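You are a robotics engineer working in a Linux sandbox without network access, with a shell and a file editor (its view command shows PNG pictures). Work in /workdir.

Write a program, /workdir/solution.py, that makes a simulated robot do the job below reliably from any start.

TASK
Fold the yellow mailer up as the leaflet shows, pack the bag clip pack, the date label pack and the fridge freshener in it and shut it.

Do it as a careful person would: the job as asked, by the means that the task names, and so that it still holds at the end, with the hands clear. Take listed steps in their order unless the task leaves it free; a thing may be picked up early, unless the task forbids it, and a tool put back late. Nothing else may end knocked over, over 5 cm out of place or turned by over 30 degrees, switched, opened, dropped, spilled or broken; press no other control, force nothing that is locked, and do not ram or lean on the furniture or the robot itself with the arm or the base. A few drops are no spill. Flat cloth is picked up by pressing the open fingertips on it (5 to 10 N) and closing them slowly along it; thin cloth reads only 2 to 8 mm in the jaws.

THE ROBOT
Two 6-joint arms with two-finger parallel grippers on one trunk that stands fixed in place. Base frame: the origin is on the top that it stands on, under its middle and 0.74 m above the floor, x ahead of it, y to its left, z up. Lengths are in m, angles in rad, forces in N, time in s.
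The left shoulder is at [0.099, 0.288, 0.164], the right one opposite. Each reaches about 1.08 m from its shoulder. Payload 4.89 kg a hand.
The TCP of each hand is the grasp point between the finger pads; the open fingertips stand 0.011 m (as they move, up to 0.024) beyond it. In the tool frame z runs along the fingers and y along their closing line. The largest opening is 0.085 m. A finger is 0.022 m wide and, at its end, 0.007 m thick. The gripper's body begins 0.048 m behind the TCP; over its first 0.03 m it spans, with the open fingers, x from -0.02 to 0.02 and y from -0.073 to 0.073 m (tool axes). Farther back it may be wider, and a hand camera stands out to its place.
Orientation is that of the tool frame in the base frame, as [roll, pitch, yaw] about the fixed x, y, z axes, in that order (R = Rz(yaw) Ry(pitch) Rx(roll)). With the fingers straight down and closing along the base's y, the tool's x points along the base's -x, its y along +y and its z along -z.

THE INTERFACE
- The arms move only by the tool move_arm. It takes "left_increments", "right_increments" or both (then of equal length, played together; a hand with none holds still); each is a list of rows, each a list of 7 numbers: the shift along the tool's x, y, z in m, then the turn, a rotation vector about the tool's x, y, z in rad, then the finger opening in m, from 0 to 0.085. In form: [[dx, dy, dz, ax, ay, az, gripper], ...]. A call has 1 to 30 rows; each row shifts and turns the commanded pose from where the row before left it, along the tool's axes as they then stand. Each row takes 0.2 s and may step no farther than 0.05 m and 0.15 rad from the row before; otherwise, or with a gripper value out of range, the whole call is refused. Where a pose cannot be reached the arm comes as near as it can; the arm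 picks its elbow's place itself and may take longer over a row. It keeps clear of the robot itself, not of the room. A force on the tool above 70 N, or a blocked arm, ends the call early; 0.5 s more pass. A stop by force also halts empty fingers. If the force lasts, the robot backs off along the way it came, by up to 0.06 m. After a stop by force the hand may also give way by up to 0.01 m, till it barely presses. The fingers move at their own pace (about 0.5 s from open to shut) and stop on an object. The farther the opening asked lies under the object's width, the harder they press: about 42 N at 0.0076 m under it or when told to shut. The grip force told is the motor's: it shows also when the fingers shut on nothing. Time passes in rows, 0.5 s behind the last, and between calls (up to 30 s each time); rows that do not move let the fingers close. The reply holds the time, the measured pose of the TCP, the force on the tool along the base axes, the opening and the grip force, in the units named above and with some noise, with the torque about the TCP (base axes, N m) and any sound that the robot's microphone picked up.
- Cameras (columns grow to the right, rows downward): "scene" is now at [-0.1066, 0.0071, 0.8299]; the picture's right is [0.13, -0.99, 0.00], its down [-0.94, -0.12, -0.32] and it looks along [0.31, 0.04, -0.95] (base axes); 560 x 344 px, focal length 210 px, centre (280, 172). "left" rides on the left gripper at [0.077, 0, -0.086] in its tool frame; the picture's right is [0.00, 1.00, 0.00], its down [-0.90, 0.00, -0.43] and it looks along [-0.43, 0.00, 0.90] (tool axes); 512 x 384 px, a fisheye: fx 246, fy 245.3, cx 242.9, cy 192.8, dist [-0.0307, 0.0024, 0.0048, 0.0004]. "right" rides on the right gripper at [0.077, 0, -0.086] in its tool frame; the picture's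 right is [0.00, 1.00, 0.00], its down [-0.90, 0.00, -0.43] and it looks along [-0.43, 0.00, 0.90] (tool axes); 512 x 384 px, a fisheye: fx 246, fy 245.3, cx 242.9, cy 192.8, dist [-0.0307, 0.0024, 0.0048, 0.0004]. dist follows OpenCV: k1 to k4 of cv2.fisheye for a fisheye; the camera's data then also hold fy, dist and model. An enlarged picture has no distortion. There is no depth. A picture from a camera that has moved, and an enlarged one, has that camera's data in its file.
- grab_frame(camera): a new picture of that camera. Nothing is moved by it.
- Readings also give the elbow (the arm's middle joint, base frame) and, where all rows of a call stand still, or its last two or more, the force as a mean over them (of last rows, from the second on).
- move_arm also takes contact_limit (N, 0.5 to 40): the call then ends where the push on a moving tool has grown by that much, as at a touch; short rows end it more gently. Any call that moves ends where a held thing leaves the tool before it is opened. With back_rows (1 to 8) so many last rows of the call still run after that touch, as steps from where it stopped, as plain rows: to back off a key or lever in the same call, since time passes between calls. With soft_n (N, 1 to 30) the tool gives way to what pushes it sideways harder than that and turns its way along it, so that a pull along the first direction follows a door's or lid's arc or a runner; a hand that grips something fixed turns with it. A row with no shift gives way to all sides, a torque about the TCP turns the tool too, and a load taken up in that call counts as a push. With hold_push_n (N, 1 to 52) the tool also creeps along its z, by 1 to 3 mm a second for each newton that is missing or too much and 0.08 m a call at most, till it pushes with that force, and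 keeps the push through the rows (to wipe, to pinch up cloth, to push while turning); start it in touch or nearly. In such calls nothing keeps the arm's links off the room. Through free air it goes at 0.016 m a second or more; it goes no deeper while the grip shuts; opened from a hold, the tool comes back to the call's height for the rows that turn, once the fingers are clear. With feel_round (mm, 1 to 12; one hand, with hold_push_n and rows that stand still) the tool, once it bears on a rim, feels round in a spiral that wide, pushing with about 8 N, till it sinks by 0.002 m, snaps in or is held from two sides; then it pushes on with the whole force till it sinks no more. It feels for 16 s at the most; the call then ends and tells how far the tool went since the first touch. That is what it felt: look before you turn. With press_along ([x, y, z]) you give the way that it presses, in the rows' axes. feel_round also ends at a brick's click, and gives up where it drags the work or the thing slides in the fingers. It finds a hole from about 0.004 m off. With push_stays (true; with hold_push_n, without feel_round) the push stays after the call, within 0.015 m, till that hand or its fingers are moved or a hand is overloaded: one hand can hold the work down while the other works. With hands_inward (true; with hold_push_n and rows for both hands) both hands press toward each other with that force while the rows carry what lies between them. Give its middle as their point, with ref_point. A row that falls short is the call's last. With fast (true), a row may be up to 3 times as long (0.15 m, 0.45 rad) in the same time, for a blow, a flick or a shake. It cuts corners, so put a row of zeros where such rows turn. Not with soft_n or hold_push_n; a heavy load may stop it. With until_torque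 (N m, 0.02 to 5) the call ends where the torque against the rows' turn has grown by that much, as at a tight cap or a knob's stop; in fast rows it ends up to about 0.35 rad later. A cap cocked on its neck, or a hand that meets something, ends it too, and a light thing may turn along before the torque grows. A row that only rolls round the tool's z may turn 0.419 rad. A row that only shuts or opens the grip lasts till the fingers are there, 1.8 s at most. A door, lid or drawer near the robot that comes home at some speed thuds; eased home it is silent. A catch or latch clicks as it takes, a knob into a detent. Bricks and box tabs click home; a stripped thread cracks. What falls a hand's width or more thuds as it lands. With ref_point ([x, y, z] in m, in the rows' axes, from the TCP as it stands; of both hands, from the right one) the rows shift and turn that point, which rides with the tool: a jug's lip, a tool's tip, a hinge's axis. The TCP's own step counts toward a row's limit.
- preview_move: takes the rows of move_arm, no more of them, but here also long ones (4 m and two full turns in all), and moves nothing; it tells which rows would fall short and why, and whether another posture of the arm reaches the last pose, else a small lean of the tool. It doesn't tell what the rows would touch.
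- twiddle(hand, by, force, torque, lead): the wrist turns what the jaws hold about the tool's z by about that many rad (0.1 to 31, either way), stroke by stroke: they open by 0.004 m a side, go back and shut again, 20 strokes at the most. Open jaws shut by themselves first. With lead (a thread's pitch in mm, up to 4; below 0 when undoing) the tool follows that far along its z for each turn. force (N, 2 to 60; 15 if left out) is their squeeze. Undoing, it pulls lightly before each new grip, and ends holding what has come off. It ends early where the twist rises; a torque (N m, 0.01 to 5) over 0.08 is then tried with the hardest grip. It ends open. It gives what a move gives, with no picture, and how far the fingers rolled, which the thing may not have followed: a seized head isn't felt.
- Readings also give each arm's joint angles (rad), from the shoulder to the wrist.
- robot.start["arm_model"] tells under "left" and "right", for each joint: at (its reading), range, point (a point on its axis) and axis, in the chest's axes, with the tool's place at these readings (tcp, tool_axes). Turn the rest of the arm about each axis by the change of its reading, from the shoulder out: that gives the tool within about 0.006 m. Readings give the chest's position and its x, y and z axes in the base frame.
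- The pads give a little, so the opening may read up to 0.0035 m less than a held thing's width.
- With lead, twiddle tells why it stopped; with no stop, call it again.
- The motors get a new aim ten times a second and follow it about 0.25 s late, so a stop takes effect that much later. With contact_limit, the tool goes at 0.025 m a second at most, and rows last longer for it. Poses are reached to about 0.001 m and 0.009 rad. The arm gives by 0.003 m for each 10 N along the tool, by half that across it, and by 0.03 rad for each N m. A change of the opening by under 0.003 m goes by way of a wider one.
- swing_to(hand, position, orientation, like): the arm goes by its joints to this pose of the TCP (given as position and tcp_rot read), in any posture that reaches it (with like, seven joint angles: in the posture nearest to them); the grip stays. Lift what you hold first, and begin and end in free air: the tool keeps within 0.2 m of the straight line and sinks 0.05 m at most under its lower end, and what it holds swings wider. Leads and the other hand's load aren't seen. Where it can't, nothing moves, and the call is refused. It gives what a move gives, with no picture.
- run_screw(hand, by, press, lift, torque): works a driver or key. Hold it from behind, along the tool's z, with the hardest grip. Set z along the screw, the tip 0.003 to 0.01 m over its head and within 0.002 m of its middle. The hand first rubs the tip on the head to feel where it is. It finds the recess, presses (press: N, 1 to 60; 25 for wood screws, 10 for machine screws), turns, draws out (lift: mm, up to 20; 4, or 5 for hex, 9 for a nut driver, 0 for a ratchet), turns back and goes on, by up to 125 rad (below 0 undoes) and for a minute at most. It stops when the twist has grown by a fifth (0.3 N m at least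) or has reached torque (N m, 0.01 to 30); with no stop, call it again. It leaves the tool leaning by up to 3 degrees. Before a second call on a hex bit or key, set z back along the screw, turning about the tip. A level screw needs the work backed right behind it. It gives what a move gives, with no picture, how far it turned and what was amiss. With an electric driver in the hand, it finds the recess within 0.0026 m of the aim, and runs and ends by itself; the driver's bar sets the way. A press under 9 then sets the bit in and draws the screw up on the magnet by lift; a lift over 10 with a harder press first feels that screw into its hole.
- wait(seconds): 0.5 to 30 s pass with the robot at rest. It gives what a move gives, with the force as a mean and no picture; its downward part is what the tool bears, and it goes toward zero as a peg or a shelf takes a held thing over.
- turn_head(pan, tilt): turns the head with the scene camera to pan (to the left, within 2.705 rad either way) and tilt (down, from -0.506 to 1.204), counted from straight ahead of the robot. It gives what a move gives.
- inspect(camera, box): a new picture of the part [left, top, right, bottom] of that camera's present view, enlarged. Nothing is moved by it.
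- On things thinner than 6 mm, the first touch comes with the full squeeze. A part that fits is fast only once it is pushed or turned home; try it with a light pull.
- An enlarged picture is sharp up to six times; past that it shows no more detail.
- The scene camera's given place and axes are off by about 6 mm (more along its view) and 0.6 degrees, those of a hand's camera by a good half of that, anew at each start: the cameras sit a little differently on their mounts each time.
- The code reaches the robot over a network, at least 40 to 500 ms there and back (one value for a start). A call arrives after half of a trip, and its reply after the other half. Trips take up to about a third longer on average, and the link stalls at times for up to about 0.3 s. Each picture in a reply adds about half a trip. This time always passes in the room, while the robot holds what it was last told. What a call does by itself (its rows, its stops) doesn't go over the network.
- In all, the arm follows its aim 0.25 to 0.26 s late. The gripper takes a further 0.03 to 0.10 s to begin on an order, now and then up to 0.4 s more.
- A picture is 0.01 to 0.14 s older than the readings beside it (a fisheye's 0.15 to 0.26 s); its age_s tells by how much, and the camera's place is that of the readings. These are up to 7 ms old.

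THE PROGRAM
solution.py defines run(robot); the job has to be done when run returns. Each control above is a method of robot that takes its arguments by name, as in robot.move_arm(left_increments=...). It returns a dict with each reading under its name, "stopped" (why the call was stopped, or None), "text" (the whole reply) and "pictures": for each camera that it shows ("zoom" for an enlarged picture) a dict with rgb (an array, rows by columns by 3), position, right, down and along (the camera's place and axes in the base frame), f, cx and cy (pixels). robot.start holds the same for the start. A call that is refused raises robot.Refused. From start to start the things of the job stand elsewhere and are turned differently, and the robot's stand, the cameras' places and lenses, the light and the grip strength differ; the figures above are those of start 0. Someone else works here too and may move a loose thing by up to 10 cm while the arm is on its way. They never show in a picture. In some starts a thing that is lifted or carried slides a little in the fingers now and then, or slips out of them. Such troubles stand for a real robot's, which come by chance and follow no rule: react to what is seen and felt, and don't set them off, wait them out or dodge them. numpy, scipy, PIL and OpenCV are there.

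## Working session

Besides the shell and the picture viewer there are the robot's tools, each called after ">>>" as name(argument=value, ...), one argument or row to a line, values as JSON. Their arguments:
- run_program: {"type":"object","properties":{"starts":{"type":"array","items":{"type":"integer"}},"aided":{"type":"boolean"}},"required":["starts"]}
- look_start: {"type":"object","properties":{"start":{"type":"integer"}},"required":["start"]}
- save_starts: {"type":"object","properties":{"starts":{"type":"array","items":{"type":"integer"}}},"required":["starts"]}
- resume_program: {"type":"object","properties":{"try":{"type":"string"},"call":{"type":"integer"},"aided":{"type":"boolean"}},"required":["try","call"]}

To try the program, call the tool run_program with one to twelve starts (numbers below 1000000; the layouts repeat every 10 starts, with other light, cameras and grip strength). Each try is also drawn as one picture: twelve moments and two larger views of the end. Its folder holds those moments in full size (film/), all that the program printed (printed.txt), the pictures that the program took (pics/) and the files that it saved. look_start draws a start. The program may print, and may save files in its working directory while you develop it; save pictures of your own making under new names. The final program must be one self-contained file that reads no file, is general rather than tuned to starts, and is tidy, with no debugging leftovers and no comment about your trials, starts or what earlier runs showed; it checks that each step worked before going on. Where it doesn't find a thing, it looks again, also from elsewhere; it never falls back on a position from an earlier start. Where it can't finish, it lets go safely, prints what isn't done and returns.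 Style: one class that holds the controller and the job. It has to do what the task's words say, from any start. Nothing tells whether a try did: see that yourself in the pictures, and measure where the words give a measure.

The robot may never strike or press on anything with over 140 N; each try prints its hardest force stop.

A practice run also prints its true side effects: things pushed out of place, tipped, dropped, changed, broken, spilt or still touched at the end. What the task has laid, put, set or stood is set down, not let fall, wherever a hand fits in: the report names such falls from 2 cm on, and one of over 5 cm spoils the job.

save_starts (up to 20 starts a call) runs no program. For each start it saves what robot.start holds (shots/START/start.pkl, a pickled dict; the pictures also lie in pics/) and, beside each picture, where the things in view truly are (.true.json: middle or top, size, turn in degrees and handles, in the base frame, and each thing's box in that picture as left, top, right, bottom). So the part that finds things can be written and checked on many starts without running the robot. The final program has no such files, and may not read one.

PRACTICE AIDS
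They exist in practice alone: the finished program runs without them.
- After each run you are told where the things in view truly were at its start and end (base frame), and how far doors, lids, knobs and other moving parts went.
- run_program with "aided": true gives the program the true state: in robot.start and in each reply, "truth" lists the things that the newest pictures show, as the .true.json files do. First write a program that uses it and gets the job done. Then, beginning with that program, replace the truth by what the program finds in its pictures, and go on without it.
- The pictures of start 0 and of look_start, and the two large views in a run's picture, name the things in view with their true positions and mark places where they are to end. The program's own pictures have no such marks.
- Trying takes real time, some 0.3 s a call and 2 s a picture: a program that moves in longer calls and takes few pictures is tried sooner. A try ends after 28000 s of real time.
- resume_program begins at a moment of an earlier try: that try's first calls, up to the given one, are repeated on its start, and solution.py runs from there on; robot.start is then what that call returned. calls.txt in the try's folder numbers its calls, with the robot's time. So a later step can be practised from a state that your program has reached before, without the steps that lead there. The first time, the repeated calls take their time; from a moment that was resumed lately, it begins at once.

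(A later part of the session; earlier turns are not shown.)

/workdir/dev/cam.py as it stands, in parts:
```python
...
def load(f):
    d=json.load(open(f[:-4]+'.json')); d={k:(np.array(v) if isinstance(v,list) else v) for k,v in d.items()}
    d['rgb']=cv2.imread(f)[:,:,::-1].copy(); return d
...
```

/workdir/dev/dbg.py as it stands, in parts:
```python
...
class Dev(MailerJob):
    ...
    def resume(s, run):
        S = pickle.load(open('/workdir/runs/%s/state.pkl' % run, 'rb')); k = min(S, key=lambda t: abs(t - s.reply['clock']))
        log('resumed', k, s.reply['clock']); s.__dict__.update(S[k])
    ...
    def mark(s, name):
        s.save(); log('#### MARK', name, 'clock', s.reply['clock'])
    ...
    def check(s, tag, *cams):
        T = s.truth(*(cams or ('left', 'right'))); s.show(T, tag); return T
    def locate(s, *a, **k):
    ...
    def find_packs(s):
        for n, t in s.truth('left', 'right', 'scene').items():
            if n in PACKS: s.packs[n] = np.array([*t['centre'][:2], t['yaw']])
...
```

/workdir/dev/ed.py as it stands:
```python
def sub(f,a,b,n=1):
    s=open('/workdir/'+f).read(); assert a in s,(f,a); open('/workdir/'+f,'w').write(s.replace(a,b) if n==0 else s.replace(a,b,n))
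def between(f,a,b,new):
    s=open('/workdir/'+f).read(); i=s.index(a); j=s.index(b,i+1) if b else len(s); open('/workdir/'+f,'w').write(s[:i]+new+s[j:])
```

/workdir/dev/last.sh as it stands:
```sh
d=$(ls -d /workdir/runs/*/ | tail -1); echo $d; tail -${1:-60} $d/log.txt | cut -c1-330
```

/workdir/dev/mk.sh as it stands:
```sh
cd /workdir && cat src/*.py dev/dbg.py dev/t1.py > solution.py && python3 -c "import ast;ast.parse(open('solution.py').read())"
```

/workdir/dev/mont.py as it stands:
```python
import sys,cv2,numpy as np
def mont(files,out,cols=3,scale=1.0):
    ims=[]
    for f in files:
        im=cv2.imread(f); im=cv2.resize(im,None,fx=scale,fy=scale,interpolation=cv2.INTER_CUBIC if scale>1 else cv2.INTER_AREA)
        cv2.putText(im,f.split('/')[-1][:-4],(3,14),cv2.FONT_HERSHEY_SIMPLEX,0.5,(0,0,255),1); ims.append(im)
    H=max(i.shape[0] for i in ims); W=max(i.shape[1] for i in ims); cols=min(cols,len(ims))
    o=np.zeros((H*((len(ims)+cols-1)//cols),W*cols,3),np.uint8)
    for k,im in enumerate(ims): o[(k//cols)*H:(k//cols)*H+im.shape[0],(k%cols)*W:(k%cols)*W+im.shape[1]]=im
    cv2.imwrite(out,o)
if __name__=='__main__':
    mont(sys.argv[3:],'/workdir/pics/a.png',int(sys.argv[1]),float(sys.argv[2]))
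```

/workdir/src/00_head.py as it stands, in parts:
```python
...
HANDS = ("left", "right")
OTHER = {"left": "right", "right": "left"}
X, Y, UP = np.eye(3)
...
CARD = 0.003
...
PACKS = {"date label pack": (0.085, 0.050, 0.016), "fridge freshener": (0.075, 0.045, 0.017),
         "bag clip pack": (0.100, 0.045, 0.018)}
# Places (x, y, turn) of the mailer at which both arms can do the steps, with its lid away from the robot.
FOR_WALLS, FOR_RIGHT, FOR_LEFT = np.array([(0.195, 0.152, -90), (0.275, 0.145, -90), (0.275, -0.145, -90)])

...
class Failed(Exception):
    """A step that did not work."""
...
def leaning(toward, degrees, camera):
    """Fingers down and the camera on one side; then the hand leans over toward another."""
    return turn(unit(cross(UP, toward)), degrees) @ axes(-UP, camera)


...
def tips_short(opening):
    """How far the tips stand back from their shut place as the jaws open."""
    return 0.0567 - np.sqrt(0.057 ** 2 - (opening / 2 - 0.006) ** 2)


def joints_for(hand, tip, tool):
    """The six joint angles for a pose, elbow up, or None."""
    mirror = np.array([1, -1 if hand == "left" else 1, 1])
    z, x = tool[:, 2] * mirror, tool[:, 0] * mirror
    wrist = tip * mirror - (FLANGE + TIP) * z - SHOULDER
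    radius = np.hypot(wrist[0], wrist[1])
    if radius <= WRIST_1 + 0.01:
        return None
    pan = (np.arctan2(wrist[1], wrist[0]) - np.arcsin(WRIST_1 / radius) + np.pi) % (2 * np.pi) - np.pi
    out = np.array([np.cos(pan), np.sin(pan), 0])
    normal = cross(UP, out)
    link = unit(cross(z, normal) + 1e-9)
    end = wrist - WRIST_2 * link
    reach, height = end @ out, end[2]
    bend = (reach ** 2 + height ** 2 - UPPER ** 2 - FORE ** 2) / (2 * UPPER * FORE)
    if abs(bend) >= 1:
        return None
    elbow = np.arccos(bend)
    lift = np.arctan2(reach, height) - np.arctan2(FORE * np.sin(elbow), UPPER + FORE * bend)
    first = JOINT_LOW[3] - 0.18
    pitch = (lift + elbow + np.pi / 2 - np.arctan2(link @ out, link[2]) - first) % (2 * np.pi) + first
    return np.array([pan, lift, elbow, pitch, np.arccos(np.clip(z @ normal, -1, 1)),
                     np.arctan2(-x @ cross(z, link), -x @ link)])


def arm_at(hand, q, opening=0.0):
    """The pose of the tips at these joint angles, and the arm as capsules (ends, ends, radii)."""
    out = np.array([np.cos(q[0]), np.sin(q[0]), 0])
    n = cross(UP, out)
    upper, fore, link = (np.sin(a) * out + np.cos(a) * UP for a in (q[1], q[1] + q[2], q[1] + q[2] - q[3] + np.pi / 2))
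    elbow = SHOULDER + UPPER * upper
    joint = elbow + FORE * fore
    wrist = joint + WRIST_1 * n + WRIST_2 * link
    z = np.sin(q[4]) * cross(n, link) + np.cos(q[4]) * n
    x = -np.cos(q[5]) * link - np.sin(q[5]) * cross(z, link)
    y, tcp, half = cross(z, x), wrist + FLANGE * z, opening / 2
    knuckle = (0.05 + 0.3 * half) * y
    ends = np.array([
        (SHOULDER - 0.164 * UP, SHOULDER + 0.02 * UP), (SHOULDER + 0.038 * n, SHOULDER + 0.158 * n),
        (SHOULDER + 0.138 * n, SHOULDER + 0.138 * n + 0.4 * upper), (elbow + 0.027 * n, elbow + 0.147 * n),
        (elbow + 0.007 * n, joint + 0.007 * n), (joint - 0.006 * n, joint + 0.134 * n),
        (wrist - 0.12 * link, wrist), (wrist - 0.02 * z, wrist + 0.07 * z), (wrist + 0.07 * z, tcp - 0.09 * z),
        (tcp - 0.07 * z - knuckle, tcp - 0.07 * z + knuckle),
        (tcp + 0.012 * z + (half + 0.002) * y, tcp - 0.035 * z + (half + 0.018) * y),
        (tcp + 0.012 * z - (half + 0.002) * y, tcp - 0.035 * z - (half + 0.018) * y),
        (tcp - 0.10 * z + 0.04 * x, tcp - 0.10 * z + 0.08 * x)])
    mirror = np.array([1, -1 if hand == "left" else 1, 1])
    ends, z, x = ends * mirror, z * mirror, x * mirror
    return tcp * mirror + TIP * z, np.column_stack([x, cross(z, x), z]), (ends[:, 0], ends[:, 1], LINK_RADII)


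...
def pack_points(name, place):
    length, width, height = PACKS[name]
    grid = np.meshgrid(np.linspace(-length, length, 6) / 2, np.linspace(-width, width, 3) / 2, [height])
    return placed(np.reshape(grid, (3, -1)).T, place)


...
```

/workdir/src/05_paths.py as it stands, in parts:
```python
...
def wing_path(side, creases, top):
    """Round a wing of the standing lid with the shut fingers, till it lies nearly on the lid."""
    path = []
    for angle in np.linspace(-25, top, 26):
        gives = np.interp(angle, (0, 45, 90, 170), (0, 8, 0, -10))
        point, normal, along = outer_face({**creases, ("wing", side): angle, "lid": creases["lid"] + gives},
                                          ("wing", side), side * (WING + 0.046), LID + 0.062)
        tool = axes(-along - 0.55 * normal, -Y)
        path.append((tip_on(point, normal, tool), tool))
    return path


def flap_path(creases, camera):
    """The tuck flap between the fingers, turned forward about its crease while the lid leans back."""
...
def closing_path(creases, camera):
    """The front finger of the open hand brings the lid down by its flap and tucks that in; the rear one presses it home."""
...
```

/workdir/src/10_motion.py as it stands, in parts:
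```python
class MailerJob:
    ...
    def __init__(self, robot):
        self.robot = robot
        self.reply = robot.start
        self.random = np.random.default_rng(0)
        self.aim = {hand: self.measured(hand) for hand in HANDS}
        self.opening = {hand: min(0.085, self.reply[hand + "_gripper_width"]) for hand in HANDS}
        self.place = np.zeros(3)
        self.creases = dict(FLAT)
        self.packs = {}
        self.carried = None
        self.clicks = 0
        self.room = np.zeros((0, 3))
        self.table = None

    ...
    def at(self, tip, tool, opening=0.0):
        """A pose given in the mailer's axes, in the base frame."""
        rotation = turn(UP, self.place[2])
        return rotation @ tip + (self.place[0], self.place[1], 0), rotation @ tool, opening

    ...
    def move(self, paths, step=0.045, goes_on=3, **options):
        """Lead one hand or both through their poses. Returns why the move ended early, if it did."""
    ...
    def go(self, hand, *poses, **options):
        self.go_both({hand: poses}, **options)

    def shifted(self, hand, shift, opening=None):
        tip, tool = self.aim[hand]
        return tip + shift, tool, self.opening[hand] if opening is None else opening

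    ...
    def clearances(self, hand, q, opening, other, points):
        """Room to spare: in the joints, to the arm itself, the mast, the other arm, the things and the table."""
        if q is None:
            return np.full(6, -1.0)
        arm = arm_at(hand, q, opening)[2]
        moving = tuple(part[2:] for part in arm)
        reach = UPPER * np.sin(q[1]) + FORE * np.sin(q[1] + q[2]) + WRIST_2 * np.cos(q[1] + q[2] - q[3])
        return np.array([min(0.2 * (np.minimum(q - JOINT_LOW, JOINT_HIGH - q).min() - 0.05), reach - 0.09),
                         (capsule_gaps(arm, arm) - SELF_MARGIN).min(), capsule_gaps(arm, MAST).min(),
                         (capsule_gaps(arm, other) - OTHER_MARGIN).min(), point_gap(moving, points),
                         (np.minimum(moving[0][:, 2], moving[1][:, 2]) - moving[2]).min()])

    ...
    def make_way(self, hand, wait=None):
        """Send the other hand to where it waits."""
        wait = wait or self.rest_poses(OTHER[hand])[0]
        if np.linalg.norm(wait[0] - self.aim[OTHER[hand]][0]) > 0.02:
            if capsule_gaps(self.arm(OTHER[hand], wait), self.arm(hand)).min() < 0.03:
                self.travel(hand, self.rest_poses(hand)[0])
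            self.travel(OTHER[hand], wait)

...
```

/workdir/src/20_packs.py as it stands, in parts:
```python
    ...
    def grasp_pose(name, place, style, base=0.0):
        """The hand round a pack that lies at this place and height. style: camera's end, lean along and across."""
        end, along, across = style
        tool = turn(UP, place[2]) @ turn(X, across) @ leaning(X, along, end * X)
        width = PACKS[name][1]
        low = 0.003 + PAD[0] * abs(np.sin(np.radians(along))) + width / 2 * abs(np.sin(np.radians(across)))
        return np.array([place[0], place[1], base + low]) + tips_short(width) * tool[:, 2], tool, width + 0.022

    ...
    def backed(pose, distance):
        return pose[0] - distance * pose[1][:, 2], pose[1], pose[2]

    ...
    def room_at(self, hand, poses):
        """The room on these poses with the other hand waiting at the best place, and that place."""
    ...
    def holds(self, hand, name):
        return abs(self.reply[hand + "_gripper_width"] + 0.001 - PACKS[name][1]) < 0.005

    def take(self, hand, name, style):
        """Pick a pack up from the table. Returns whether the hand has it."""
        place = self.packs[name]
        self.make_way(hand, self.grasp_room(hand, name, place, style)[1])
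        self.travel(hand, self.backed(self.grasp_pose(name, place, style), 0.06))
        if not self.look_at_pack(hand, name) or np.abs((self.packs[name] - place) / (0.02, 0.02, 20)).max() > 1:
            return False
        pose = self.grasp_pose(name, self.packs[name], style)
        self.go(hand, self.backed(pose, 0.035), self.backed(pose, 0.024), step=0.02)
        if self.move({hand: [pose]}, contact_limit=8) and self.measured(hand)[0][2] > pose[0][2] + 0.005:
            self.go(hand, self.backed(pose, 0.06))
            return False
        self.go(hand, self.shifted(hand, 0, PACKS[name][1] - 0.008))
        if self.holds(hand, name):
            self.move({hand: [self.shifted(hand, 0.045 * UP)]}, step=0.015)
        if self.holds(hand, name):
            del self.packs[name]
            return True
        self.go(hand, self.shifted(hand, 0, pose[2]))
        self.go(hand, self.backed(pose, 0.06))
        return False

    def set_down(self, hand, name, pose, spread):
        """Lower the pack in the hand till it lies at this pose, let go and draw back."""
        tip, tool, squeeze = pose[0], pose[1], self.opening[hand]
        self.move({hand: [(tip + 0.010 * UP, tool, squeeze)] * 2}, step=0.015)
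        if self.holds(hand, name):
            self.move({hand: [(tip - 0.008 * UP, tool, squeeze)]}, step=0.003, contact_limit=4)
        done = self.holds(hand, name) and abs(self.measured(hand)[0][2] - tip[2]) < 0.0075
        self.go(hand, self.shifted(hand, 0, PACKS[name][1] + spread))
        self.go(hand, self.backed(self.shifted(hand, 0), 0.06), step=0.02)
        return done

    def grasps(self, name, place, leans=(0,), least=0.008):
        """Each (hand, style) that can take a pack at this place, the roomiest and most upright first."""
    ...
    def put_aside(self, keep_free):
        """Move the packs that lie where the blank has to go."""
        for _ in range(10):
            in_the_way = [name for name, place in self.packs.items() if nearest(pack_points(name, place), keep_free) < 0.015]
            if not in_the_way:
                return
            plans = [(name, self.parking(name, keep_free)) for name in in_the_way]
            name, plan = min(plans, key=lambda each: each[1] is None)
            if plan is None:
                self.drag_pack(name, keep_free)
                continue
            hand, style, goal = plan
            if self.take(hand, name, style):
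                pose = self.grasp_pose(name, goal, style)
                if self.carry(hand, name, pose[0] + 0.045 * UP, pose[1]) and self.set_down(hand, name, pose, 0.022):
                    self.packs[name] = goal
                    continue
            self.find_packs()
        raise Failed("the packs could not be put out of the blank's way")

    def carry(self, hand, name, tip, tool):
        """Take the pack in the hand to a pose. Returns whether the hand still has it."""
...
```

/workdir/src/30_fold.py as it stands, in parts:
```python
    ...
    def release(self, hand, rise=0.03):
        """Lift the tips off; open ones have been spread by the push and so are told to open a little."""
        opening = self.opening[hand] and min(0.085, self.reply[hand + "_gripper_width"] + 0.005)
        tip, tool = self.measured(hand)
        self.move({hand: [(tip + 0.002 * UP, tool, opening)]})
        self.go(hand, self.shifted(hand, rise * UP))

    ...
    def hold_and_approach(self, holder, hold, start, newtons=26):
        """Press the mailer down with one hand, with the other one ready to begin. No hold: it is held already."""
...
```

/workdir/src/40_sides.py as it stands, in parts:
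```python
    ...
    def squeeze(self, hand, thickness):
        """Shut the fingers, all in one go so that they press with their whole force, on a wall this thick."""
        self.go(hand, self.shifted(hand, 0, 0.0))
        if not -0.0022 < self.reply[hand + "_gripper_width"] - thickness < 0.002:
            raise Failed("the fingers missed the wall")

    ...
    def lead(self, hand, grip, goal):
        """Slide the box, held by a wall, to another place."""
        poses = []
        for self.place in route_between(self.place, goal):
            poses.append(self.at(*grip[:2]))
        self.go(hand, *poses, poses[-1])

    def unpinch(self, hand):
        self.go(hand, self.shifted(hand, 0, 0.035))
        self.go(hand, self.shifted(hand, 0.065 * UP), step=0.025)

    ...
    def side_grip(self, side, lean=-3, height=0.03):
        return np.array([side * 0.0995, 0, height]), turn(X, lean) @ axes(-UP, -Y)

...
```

```bash
cd /workdir && python3 - <<'E'
import sys; sys.path.insert(0,'dev')
from ed import *
sub('src/00_head.py','def arm_at(hand, q, opening=0.0):','def arm_at(hand, q, opening=0.0, loaded=False):')
sub('src/00_head.py','''    mirror = np.array([1, -1 if hand == "left" else 1, 1])
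    ends, z, x =''','''    if loaded:
        ends[10:12] = [(edge - 0.045 * x, edge + 0.045 * x) for edge in ends[10:12, 0]]
    mirror = np.array([1, -1 if hand == "left" else 1, 1])
    ends, z, x =''')
sub('src/00_head.py','''FOR_WALLS, FOR_RIGHT, FOR_LEFT = np.array([(0.195, 0.152, -90), (0.275, 0.145, -90), (0.275, -0.145, -90)])''',
'''FOR_WALLS, FOR_RIGHT, FOR_LEFT, FOR_LID = np.array([(0.195, 0.152, -90), (0.275, 0.145, -90), (0.275, -0.145, -90), (0.235, 0, -90)])''')
sub('src/10_motion.py','arm = arm_at(hand, q, opening)[2]\n        moving','arm = arm_at(hand, q, opening, self.carried == hand)[2]\n        moving')
sub('src/20_packs.py','''        if self.holds(hand, name):
            self.move({hand: [self.shifted(hand, 0.045 * UP)]}, step=0.015)
        if self.holds(hand, name):
            del self.packs[name]
            return True
''','''        if self.holds(hand, name):
            self.carried = hand
            self.move({hand: [self.shifted(hand, 0.045 * UP)]}, step=0.015)
        if self.holds(hand, name):
            del self.packs[name]
            return True
        self.carried = None
''')
sub('src/20_packs.py','''        self.go(hand, self.shifted(hand, 0, PACKS[name][1] + spread))
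        self.go(hand, self.backed(self.shifted(hand, 0), 0.06), step=0.02)
''','''        self.carried = None
        self.go(hand, self.shifted(hand, 0, PACKS[name][1] + spread))
        self.go(hand, self.backed(self.shifted(hand, 0), rise), step=0.02)
''')
sub('src/20_packs.py','def set_down(self, hand, name, pose, spread):','def set_down(self, hand, name, pose, spread=0.022, rise=0.06):')
sub('src/20_packs.py','''        self.move({hand: [(tip + 0.010 * UP, tool, squeeze)] * 2}, step=0.015)''','''        self.move({hand: [(tip + 0.010 * UP, tool, squeeze)] * 2}, step=0.012)''')
sub('src/20_packs.py','self.set_down(hand, name, pose, 0.022)','self.set_down(hand, name, pose)')
sub('src/20_packs.py','''            if self.holds(hand, name):
                raise
        return self.holds(hand, name)''','''            if self.holds(hand, name):
                raise
        if not self.holds(hand, name):
            self.carried = None
        return bool(self.carried)''')
sub('src/05_paths.py','np.linspace(-25, top, 26)','np.linspace(-22, top, 26)')
sub('src/05_paths.py','-along - 0.55 * normal','-along - np.interp(angle, (0, 60), (0.4, 0.55)) * normal')
E
cat > src/50_lid.py <<'E'

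    # ---- Packing ----

    def pack_in(self, name, height, crosswise):
        """Lay a pack in the middle of the box, on what lies there up to this height."""
        for _ in range(5):
            if name not in self.packs:
                self.find_packs()
            options = self.grasps(name, self.packs[name])
            if not options:
                self.put_aside(pack_points(name, self.packs[name]))
                continue
            hand, style = options[0]
            if self.take(hand, name, style):
                middle = self.at(0.005 * Y, np.eye(3))[0]
                turns = (-90 * style[0],) if crosswise else (0, 180)
                pose = max((self.grasp_pose(name, (*middle[:2], self.place[2] + angle), style, height) for angle in turns),
                           key=lambda pose: self.room_at(hand, [pose])[0])
                self.make_way(hand, self.room_at(hand, [pose, self.backed(pose, 0.1)])[1])
                if self.carry(hand, name, pose[0] + (0.10 - height) * UP, pose[1]) and self.set_down(hand, name, pose, 0.012, 0.11 - height):
                    return
            self.find_packs()
        raise Failed(f"the {name} could not be laid in the mailer")

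    def fill(self):
        height = CARD
        for name, (length, _, thickness) in PACKS.items():
            self.pack_in(name, height, length < 0.09)
            self.check("packed")
            height += thickness

    # ---- Shutting ----

    def hold_rim(self, side):
        tool = leaning(side * X, 20, side * X)
        return self.at(np.array([side * 0.1045, -0.014, 0.076]) + tips_short(0.05) * tool[:, 2], tool, 0.05)

    def fold_wing(self, side):
        hand = HANDS[side > 0]
        path = [self.at(*pose) for pose in wing_path(side, self.creases, 165)]
        self.hold_and_approach(OTHER[hand], self.hold_rim(-side), self.backed(path[0], 0.05), 18)
        for part in (path[:9], path[9:15], path[15:]):
            self.go(hand, *part, part[-1], step=0.014)
            self.check("wing", hand)
        self.go(hand, *path[-3:11:-2], self.backed(path[12], 0.06), step=0.02)
        self.creases["wing", side] = 85

    def fold_flap(self):
        path = [self.at(*pose) for pose in flap_path(self.creases, X)]
        self.hold_and_approach("right", self.hold_rim(1), self.backed((*path[0][:2], 0.06), 0.06), 18)
        self.go("left", (*path[0][:2], 0.06), (*path[0][:2], 0.04), step=0.02)
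        self.squeeze("left", CARD)
        self.go("left", *path[1:], path[-1], step=0.01)
        self.check("flap", "left")
        self.go("left", *path[-2:7:-1])
        self.go("left", self.shifted("left", 0, 0.05))
        self.go("left", self.backed(self.shifted("left", 0), 0.06))
        self.creases["flap"] = 55

    def shut_lid(self):
        path = [self.at(*pose) for pose in closing_path(self.creases, -X)]
        self.hold_and_approach("right", self.hold_rim(1), self.backed(path[0], 0.04), 18)
        for part in (path[:7], path[7:13], path[13:18], path[18:22], path[22:26], path[26:31], path[31:]):
            self.go("left", *part, part[-1], step=0.01)
            self.check("closing", "left")
        self.go("left", self.shifted("left", -0.004 * UP))
        self.check("pressed", "left")
        self.go("left", self.shifted("left", 0.02 * UP), self.shifted("left", 0.08 * UP), step=0.005)
        self.check("let go", "left")
E
cat > dev/t1.py <<'E'


def main(j):
    j.resume('060_start5')
    j.unpinch("right"); j.make_way("left")
    j.lead("left", j.side_grip(-1), FOR_LID)
    j.unpinch("left")
    j.locate(); j.mark("at lid")
    j.fill()
    j.locate(); j.mark("filled")
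    j.fold_wing(1)
    j.locate(); j.mark("wing")
    j.fold_wing(-1)
    j.locate(); j.mark("wings")
    j.fold_flap()
    j.locate(); j.mark("flap")
    j.shut_lid()
    j.release("right", .08)
    j.locate(); j.mark("shut")
E
sh dev/mk.sh
```

```text
(no output)
```

>>> resume_program(
  try="060_start5",
  call=277,
  aided=true,
)

```text
start 5: the program ran to its end; ended at 862 s after 141 calls; force stops 0; side effects: none; picture: runs/061_start5/film.png
truly, at the start (base frame, m): yellow mailer middle [0.193, -0.019, 0.002], turned -72.0 degrees; bag clip pack middle [0.088, 0.272, 0.009], turned -177.0 degrees; yellow mailer inside top [0.197, -0.018, 0.003], turned -72.0 degrees; date label pack middle [0.251, 0.233, 0.008], turned -133.0 degrees; fridge freshener middle [0.109, -0.266, 0.009], turned -61.0 degrees; yellow mailer right lid wing middle [0.405, -0.077, 0.002], turned to 0.0 degrees (shut 90.0, open 0.0); yellow mailer tuck flap middle [0.453, 0.063, 0.002], turned to -0.0 degrees (shut 90.0, open 0.0); yellow mailer lid middle [0.369, 0.037, 0.002], turned to -0.0 degrees (shut 90.0, open 0.0); yellow mailer right back ear middle [0.318, -0.111, 0.002], turned to 0.0 degrees (shut 90.0, open 0.0); yellow mailer back wall middle [0.282, 0.009, 0.002], turned to -0.0 degrees (shut 90.0, open 0.0); yellow mailer left lid wing middle [0.333, 0.15, 0.002], turned to 0.0 degrees (shut 90.0, open 0.0); yellow mailer right wall top middle [0.248, -0.19, 0.002], turned to 0.0 degrees (shut 90.0, open 0.0); yellow mailer right outer wall middle [0.236, -0.152, 0.002], turned to -0.0 degrees (shut 90.0, open 0.0); yellow mailer right inner wall middle [0.26, -0.228, 0.002], turned to 0.0 degrees (shut 90.0, open 0.0); mailer leaflet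 middle [0.427, -0.448, 0.133], turned -101.0 degrees; yellow mailer left back ear middle [0.243, 0.128, 0.002], turned to 0.0 degrees (shut 90.0, open 0.0)
truly, at the end (base frame, m): yellow mailer right wall top middle [0.232, -0.102, 0.075], turned to 77.7 degrees (shut 90.0, open 0.0); yellow mailer lid middle [0.235, -0.001, 0.072], turned to 91.3 degrees (shut 90.0, open 0.0); yellow mailer right lid wing middle [0.234, -0.092, 0.045], turned to 92.9 degrees (shut 90.0, open 0.0); yellow mailer right inner wall middle [0.232, -0.098, 0.04], turned to 101.7 degrees (shut 90.0, open 0.0); yellow mailer right front ear middle [0.196, -0.101, 0.039], turned to 89.5 degrees (shut 90.0, open 0.0); yellow mailer right outer wall middle [0.232, -0.105, 0.038], turned to 89.7 degrees (shut 90.0, open 0.0); yellow mailer tuck flap middle [0.181, 0.0, 0.037], turned to 88.2 degrees (shut 90.0, open 0.0); yellow mailer front wall middle [0.174, 0.0, 0.038], turned to 83.0 degrees (shut 90.0, open 0.0); yellow mailer left wall top middle [0.237, 0.099, 0.075], turned to 77.5 degrees (shut 90.0, open 0.0); yellow mailer left lid wing middle [0.239, 0.089, 0.045], turned to 93.1 degrees (shut 90.0, open 0.0); yellow mailer back wall middle [0.29, -0.003, 0.038], turned to 91.0 degrees (shut 90.0, open 0.0); yellow mailer left front ear middle [0.201, 0.1, 0.039], turned to 89.5 degrees (shut 90.0, open 0.0); yellow mailer left inner wall middle [0.237, 0.095, 0.04], turned to 101.8 degrees (shut 90.0, open 0.0); yellow mailer left outer wall middle [0.237, 0.102, 0.038], turned to 89.7 degrees (shut 90.0, open 0.0); mailer leaflet middle [0.427, -0.448, 0.133], turned -101.0 degrees
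truly, parts that move: yellow mailer right lid wing turns from 90 (shut) to 0 (open) degrees: 0 at the start, -0.3 to 172 on the way, 92.9 at the end; yellow mailer tuck flap turns from 90 (shut) to 0 (open) degrees: -0 at the start, -0 to 114 on the way, 88.2 at the end; yellow mailer lid turns from 90 (shut) to 0 (open) degrees: -0 at the start, -25.2 to 91.4 on the way, 91.3 at the end; yellow mailer right back ear turns from 90 (shut) to 0 (open) degrees: 0 at the start, 0 to 90.9 on the way, 89.5 at the end; yellow mailer back wall turns from 90 (shut) to 0 (open) degrees: -0 at the start, -0 to 91.1 on the way, 91 at the end; yellow mailer left lid wing turns from 90 (shut) to 0 (open) degrees: 0 at the start, -9.3 to 172 on the way, 93.1 at the end; yellow mailer right wall top turns from 90 (shut) to 0 (open) degrees: 0 at the start, 0 to 79.5 on the way, 77.7 at the end; yellow mailer right outer wall turns from 90 (shut) to 0 (open) degrees: -0 at the start, -0 to 90.4 on the way, 89.7 at the end
```

```bash
cd /workdir && sh dev/last.sh 200 | grep -v " travel \| bear_down \| lean_on \| scoop " | sed -E 's/ [RL](inn|out|fe|be)=(9[0-9]|8[89]|10[0-3])//g; s/ [RL]top=(7[7-9]|8[0-2])//g' | cut -c1-170
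```

```text
/workdir/runs/061_start5/
resumed 572.4 572.4
573.7 unpinch r [101  -2  28] e [-0.4 -0.2 -0.1] F [0 0 0] w35.4  
575.2 unpinch r [103  -3  94] e [ 2.  -1.5  0.9] F [0 0 0] w35.4  
582.5 lead l [-98   1  29] e [ 1.3  1.2 -0.8] F [0 0 1] w9.6/25N  
583.8 unpinch l [-98   1  29] e [-0.   0.1 -0. ] F [-1 -1  1] w35.6  
585.4 unpinch l [-100   -1   94] e [-1.4 -1.9 -0.1] F [0 0 1] w35.6  
  TRUTH locate M[2. 1. 2.]/-90.0/t0 Lwin=-9 lid=-14 front=83 back=83
#### MARK at lid clock 585.4
599.2 take r [ 113 -250   25] e [1.3 0.5 1. ] F [1 0 0] w72.2  
601.1 take r [ 111 -252    0] e [-0.7 -0.5  0.4] F [1 0 0] w72.2  
602.4 take r [ 111 -252    1] e [-0.  -0.   0.1] F [ 1 -1  0] w49.6/19N  
604.1 take r [ 110 -252   46] e [-1.7 -0.6  0.9] F [0 0 0] w49.6/19N  
   (going on)
612.5 set_down r [-1  4 14] e [-0.6 -1.   0.6] F [0 0 0] w49.6/20N  
614.6 set_down r [0 4 4] e [-0.4 -1.   8.5] F [-1  0  1] w49.6/19N  6 (right hand): the force on the tool changed by as much as was asked; the commanded pose now lies on 
615.9 set_down r [0 4 4] e [0. 0. 0.] F [0 0 0] w62.3  
618.0 set_down r [  0   4 111] e [ 0.2 -0.2  0.6] F [0 0 0] w62.3  
  TRUTH packed M[0. 0. 2.]/-90.0/t0 lid=-14 back=83 front=83
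PARK fridge freshener None
   (going on)
640.0 press l [ 262 -127   17] e [-1.8  0.2  1.4] F [-1 -1  4] w0.0  
644.6 drag_pack l [239 -51  17] e [ 0.5 -0.2  3.5] F [ 2 -3 11] w0.0  
645.7 release l [237 -50  18] e [-1.1  0.9 -0.7] F [-1  0  0] w0.0  
647.1 release l [237 -50  70] e [-0.3 -0.2  1.4] F [0 0 1] w0.0  
PARK drag fridge freshener [  0.109  -0.266 -61.   ] [  0.186  -0.241 -61.   ]
652.4 take l [241 -51  24] e [ 1.9 -0.5 -0.8] F [0 0 0] w67.4  
654.2 take l [238 -51   2] e [-0.9 -0.5  0.8] F [0 0 0] w67.4  
655.5 take l [238 -50   2] e [-0.   0.3  0.5] F [-1  0  1] w44.9/20N  
657.2 take l [239 -49  45] e [ 0.8  1.4 -1.9] F [ 0  0 -1] w44.9/20N  
677.0 set_down l [-1  5 29] e [-1.2  0.4 -0.8] F [ 0  1 -1] w44.9/20N  
678.9 set_down l [-2  5 21] e [-1.5  0.1  8.8] F [0 1 2] w44.9/20N  5 (left hand): the force on the tool changed 
680.2 set_down l [-2  4 21] e [-0.  -0.7  0.1] F [1 0 0] w57.0  
682.0 set_down l [ -1   5 114] e [0.8 1.2 2. ] F [0 1 0] w57.0  
  TRUTH packed M[0. 0. 2.]/-90.0/t0 lid=-14 back=83 front=83
702.4 take r [-238 -271   25] e [ 0.5  0.2 -0.1] F [-1  0 -1] w67.8  
704.2 take r [-239 -270    2] e [0.3 1.1 0.7] F [0 0 0] w67.8  
705.5 take r [-239 -270    2] e [ 0.  -0.1  0.3] F [0 0 0] w44.4/19N  
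707.2 take r [-239 -270   48] e [-0.  -0.4  0.7] F [ 0  0 -1] w44.4/20N  
   (going on)
727.3 set_down r [ 0  4 45] e [ 0.4 -1.4 -1.6] F [0 0 0] w44.4/19N  
729.1 set_down r [ 1  5 38] e [ 0.6 -0.   9.2] F [0 0 1] w44.4/19N  5 (right hand): the force on the tool changed
730.5 set_down r [ 1  3 38] e [ 0.6 -1.5  0.1] F [-1  1  0] w57.6  
732.2 set_down r [  1   4 111] e [ 0.2  0.9 -1.2] F [ 1 -1  0] w57.6  
  TRUTH packed M[0. 0. 2.]/-90.0/t0 lid=-14 back=83 front=83
  TRUTH locate M[0. 0. 2.]/-90.0/t0 lid=-14 back=83 front=83
#### MARK filled clock 732.2
747.7 press l [-103  -15   72] e [ 0.4 -0.6  3.5] F [ 0  0 10] w50.7  
752.3 fold_wing r [135  64 130] e [ 0.3  0.3 -3. ] F [2 1 0] w0.0 H[-2 -1 16] 
  TRUTH wing M[ 1. -1.  3.]/-91.0/t1 Rwin=20 Lwin=-9 front=83
755.1 fold_wing r [108  38 145] e [ 1.1 -1.2 -0. ] F [ 2  1 -1] w0.0 H[-4 -2 16] 
  TRUTH wing M[ 2. -3.  4.]/-92.0/t1 Rwin=72 Lwin=-9 front=83
759.0 fold_wing r [ 54  74 134] e [-0.8 -0.9  0.3] F [ 1 -1  0] w0.0 H[-1 -2 16] 
  TRUTH wing M[ 2. -2.  2.]/-92.0/t0 Rwin=172 lid=-20 Lwin=-9 back=83
762.4 fold_wing r [143  79 184] e [ 0.5  0.2 -1.5] F [0 0 0] w0.0 H[-1 -1 16] 
  TRUTH locate M[ 2. -2.  2.]/-92.0/t0 Rwin=93 Lwin=-9 front=83 back=83 lid=-14
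#### MARK wing clock 762.4
765.8 release l [-104  -18   74] e [ 0.4 -1.5  0.4] F [-1  0  0] w56.8  
766.9 release l [-105  -16  106] e [-1.3  1.2  2.2] F [0 0 0] w56.8  
779.7 press r [103 -14  71] e [-0.6  0.4  3.2] F [ 2 -2 11] w50.7/3N  
784.3 fold_wing l [-134   63  131] e [ 0.5  0.1 -1. ] F [-1  1 -2] w0.0 H[ 4 -4 17] 
  TRUTH wing M[-1. -1.  2.]/-91.0/t0 Lwin=23 Rwin=93 front=83
787.2 fold_wing l [-106   40  144] e [ 0.3  0.5 -1. ] F [-3  1 -1] w0.0 H[ 3 -4 18] 
  TRUTH wing M[-1. -2.  2.]/-90.0/t1 Lwin=78 Rwin=93 front=83
791.0 fold_wing l [-53  75 134] e [ 1.6  1.  -0.2] F [ 0 -1  1] w0.0 H[ 1 -3 18] 
  TRUTH wing M[-1. -1.  2.]/-90.0/t0 Lwin=172 lid=-21 Rwin=93 back=83
794.5 fold_wing l [-143   77  186] e [-0.6 -0.9  0.8] F [1 1 0] w0.0 H[ 2 -3 17] 
  TRUTH locate M[-2. -1.  2.]/-90.0/t0 Rwin=93 Lwin=93 front=83 back=83 lid=-11
#### MARK wings clock 794.5
803.5 fold_flap l [  0 108 207] e [ 0.4 -1.3  0.3] F [1 1 0] w40.4 H[ 1 -3 18] 
805.0 squeeze l [  0 108 207] e [-0.  0. -0.] F [ 0 -1  0] w2.9/20N H[ 2 -2 18] 
809.1 fold_flap l [  1  98 176] e [0.9 0.3 2.1] F [ 0 -2  4] w3.1/20N H[ 1  0 15] 
  TRUTH flap M[-0.  3.  2.]/-91.0/t0 flap=103 lid=-25 Rwin=93 Lwin=93 front=83 back=83
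811.9 fold_flap l [  0  99 200] e [ 0.4 -0.3  1.7] F [0 2 5] w3.1/20N H[ 1  0 16] 
813.8 fold_flap l [  0  99 199] e [ 0.4 -0.6  1.6] F [-1  0  0] w50.9 H[ 1  1 15] 
815.1 fold_flap l [ -1  71 249] e [-2.   1.4 -2.7] F [-1  1 -1] w50.9 H[ 1  1 14] 
  TRUTH locate M[-0.  3.  2.]/-91.0/t0 flap=52 Rwin=93 front=83 lid=-11 back=83 Lwin=93
#### MARK flap clock 815.1
829.6 shut_lid l [  0  40 185] e [-0.4  0.6  1.4] F [0 0 1] w44.9 H[ 1  0 15] 
  TRUTH closing M[0. 0. 2.]/-91.0/t0 flap=62 Rwin=93 lid=16 Lwin=93 front=83 back=83
833.4 shut_lid l [  0  -6 140] e [ 0.5 -0.9 -1.3] F [ 0 -2  3] w45.5 H[ 0 -1 16] 
  TRUTH closing M[0. 0. 2.]/-91.0/t0 flap=101 Rwin=93 lid=38 Lwin=93 front=83 back=88
836.1 shut_lid l [  1 -14 124] e [ 0.5 -2.2 -0.2] F [-1 -2  3] w45.5/2N H[ 1  0 15] 
  TRUTH closing M[0. 0. 2.]/-91.0/t0 Rwin=93 flap=106 lid=48 Lwin=93 front=83 back=88
839.1 shut_lid l [  0 -16 111] e [ 0.4 -1.2 -0.3] F [ 0 -1  3] w45.7/4N H[ 1  0 15] 
  TRUTH closing M[0. 0. 2.]/-91.0/t0 flap=114 Rwin=93 lid=50 front=83 Lwin=93 back=89
841.5 shut_lid l [  0 -28  99] e [0.4 0.1 0.1] F [-1  0  3] w45.8/4N H[ 2  0 16] 
  TRUTH closing M[0. 0. 2.]/-91.0/t0 flap=105 Rwin=93 lid=60 front=83 Lwin=93 back=91
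   (going on)
846.4 shut_lid l [  0 -33  96] e [0.  2.1 1.5] F [2 1 3] w44.3 H[ 0 -3 15] 
846.4 shut_lid l [  0 -33  96] e [0.  2.1 1.5] F [2 1 3] w44.3 H[ 0 -3 15] 
  TRUTH closing M[-1. -1.  2.]/-91.0/t0 Rwin=93 lid=70 flap=100 front=83 Lwin=93 back=91
849.4 shut_lid l [  0 -36  80] e [-0.3  1.3  1.2] F [0 0 3] w44.3 H[ 1 -3 14] 
  TRUTH closing M[-1. -1.  2.]/-91.0/t0 lid=89 Rwin=93 flap=90 front=83 back=91 Lwin=93
851.1 shut_lid l [  0 -36  76] e [-0.5  2.1  1.4] F [0 1 6] w44.1 H[ 2 -1 15] 
  TRUTH pressed M[-1. -1.  2.]/-91.0/t0 lid=91 Rwin=93 flap=88 front=83 back=91 Lwin=93
856.2 shut_lid l [ -1 -38 155] e [-0.6 -0.1  0.3] F [0 0 1] w44.2 H[-1 -3 14] 
  TRUTH let go M[-1. -1.  2.]/-91.0/t0 Rwin=93 lid=91 flap=88 front=83 back=91 Lwin=93
858.4 release r [104 -15  71] e [ 0.4 -0.6 -1.9] F [0 1 0] w56.3  
859.7 release r [105 -17 152] e [ 0.6 -1.7  0.7] F [-1  0  0] w56.3  
  TRUTH locate M[-1. -1.  2.]/-91.0/t0 lid=91 Rwin=93 flap=88 front=83 Lwin=93 back=91
#### MARK shut clock 859.7
```

View /workdir/runs/061_start5/film.png

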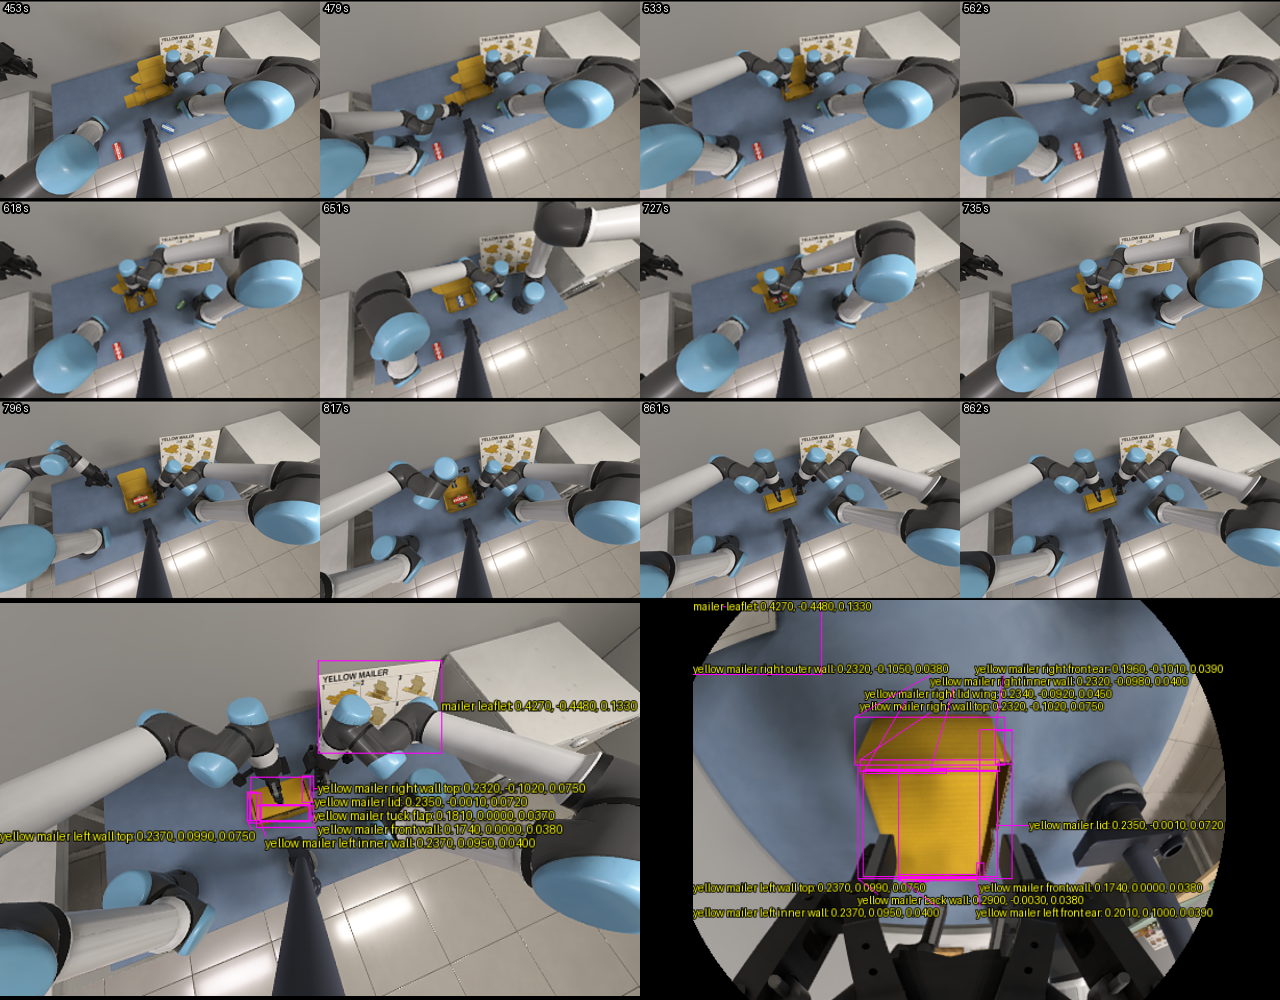

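```bash
cd /workdir && cp -r src /workdir/src_061
```

```text
(no output)
```

```bash
cd /workdir && cat dev/dry.py; cat dev/cam.py; python3 -c "
import pickle; d=pickle.load(open('dev/layouts.pkl','rb'))
for k in sorted(d): print(k,{n[:9]:tuple(round(float(x),3) for x in v) for n,v in d[k].items() if n in ('yellow mailer','bag clip pack','date label pack','fridge freshener','mailer leaflet')})"; python3 dev/mont.py 3 0.76 shots/{0,1,2,3,4,5,6,7,8,9}/pics/000_scene.png
```

```text
"""kinematic dry run: python3 dev/dry.py START"""
import os,sys,pickle
os.environ['START']=sys.argv[1]; os.makedirs('/tmp/d'+sys.argv[1],exist_ok=True); os.chdir('/tmp/d'+sys.argv[1])
exec(open('/workdir/solution.py').read())
class Fake:
    def __init__(s):
        s.start=pickle.load(open('/workdir/shots/%d/start.pkl'%(START%10),'rb')); s.now=dict(s.start); s.job=None; s.calls=0
    def move_arm(s,**k):
        n=dict(s.now); n['stopped']=None; n['text']=''; s.calls+=1; worst=(9,)
        count=0
        for h in HANDS:
            rows=k.get(h+'_increments')
            if not rows: continue
            p=np.array(n[h+'_position']); R=Rotation.from_euler('xyz',n[h+'_tcp_rot']).as_matrix(); count=len(rows)
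            for r in rows:
                assert np.linalg.norm(r[:3])<=0.05 and np.linalg.norm(r[3:6])<=0.15,r
                p=p+R@r[:3]; R=R@Rotation.from_rotvec(r[3:6]).as_matrix(); q=joints_for(h,p+TIP*R[:,2],R)
                assert q is not None
                if len([1 for x in HANDS if k.get(x+'_increments')])==1:
                    c=s.job.clearances(h,q,r[6],s.job.arm(OTHER[h]),np.concatenate([s.job.room,[[0,0,0]]]))[:5]
                    worst=min(worst,(round(c.min(),3),'lim self mast other room'.split()[c.argmin()],h))
            n[h+'_position']=p; n[h+'_tcp_rot']=Rotation.from_matrix(R).as_euler('xyz'); n[h+'_joint angles']=np.insert(q,2,0); n[h+'_gripper_width']=r[6]
            n[h+'_wrist_force']=[0,0,0]
        if worst[0]<0.005: print('  tight',n['clock'],[f.name for f in __import__('traceback').extract_stack()[::-1] if f.name not in ('move','go','go_both','follow','move_arm')][:2],worst)
        n['clock']=round(n['clock']+0.2*count+0.8,2); s.now=n; return n
    def grab_frame(s,**k): return {}
Dev.holds=lambda s,h,n: True
Dev.press=lambda s,h,pose,newtons=0: s.go(h,pose)
Dev.save=lambda s: None
Dev.locate=lambda s,*a,**k: None
_sd=MailerJob.set_down
Dev.set_down=lambda s,*a: _sd(s,*a) or True
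_i=Dev.__init__
def init(s,robot): _i(s,robot); robot.job=s
Dev.__init__=init
F=Fake(); t=time.time()
try: run(F)
finally: print('clock',F.now['clock'],'calls',F.calls,'cpu %.1f'%(time.time()-t),F.job.place,{k[:4]:v for k,v in F.job.packs.items()})
import numpy as np,cv2,json
def load(f):
    d=json.load(open(f[:-4]+'.json')); d={k:(np.array(v) if isinstance(v,list) else v) for k,v in d.items()}
    d['rgb']=cv2.imread(f)[:,:,::-1].copy(); return d
def project(pic,P):
    q=(np.asarray(P,float)-pic['position'])@np.column_stack([pic['right'],pic['down'],pic['along']])
    if 'dist' in pic:
        r=np.hypot(q[...,0],q[...,1])+1e-12; t=np.arctan2(r,q[...,2]); k=pic['dist']
        s=t*(1+k[0]*t**2+k[1]*t**4+k[2]*t**6+k[3]*t**8)/r
        return np.stack([pic['cx']+pic['f']*s*q[...,0],pic['cy']+pic['fy']*s*q[...,1]],-1)
    z=np.maximum(q[...,2],1e-6)
    return np.stack([pic['cx']+pic['f']*q[...,0]/z,pic['cy']+pic['f']*q[...,1]/z],-1)
def rect(pic,c,yaw,xr,yr,res,z=0.003):
    X,Y=np.meshgrid(np.arange(xr[0],xr[1],res),np.arange(yr[1],yr[0],-res))
    P=np.stack([c[0]+X*np.cos(yaw)-Y*np.sin(yaw),c[1]+X*np.sin(yaw)+Y*np.cos(yaw),X*0+z],-1)
    uv=project(pic,P).astype(np.float32)-0.5
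    return cv2.remap(pic['rgb'],uv[...,0],uv[...,1],cv2.INTER_CUBIC)
0 {'yellow ma': (0.229, 0.067, 110.0), 'bag clip ': (0.227, -0.279, 176.0), 'date labe': (0.047, -0.17, 105.0)}
1 {'yellow ma': (0.169, 0.082, 64.0), 'bag clip ': (0.133, -0.245, 42.0), 'date labe': (0.261, -0.181, 174.0), 'fridge fr': (0.259, 0.446, -126.0)}
2 {'yellow ma': (0.201, -0.021, 77.0), 'bag clip ': (0.32, -0.263, 91.0), 'date labe': (0.007, -0.228, 171.0), 'fridge fr': (0.165, 0.285, -110.0)}
3 {'yellow ma': (0.232, 0.069, 76.0), 'bag clip ': (0.182, -0.338, -71.0), 'date labe': (0.053, -0.198, -74.0), 'fridge fr': (0.287, 0.451, 50.0)}
4 {'yellow ma': (0.188, 0.16, 107.0), 'bag clip ': (0.087, -0.101, 25.0), 'date labe': (0.105, -0.245, -137.0), 'fridge fr': (0.279, 0.497, 130.0)}
5 {'yellow ma': (0.193, -0.019, -72.0), 'bag clip ': (0.088, 0.272, -177.0), 'date labe': (0.251, 0.233, -133.0), 'fridge fr': (0.109, -0.266, -61.0), 'mailer le': (0.427, -0.448, -101.0)}
6 {'yellow ma': (0.17, -0.064, -115.0), 'bag clip ': (0.002, 0.188, -103.0), 'date labe': (0.151, 0.232, -128.0), 'fridge fr': (0.231, -0.327, -81.0), 'mailer le': (0.469, -0.49, -102.0)}
7 {'yellow ma': (0.038, -0.175, -93.0), 'bag clip ': (0.198, 0.066, -108.0), 'date labe': (0.177, 0.257, 135.0), 'fridge fr': (-0.013, -0.657, -106.0), 'mailer le': (0.343, -0.623, -104.0)}
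8 {'yellow ma': (0.179, -0.065, -111.0), 'bag clip ': (0.041, 0.141, -61.0), 'date labe': (0.154, 0.31, -151.0), 'fridge fr': (0.196, -0.426, 176.0), 'mailer le': (0.444, -0.553, -101.0)}
9 {'yellow ma': (0.202, -0.008, 101.0), 'bag clip ': (0.078, -0.279, 113.0), 'date labe': (0.217, -0.343, 121.0), 'fridge fr': (0.183, 0.369, 88.0)}
```

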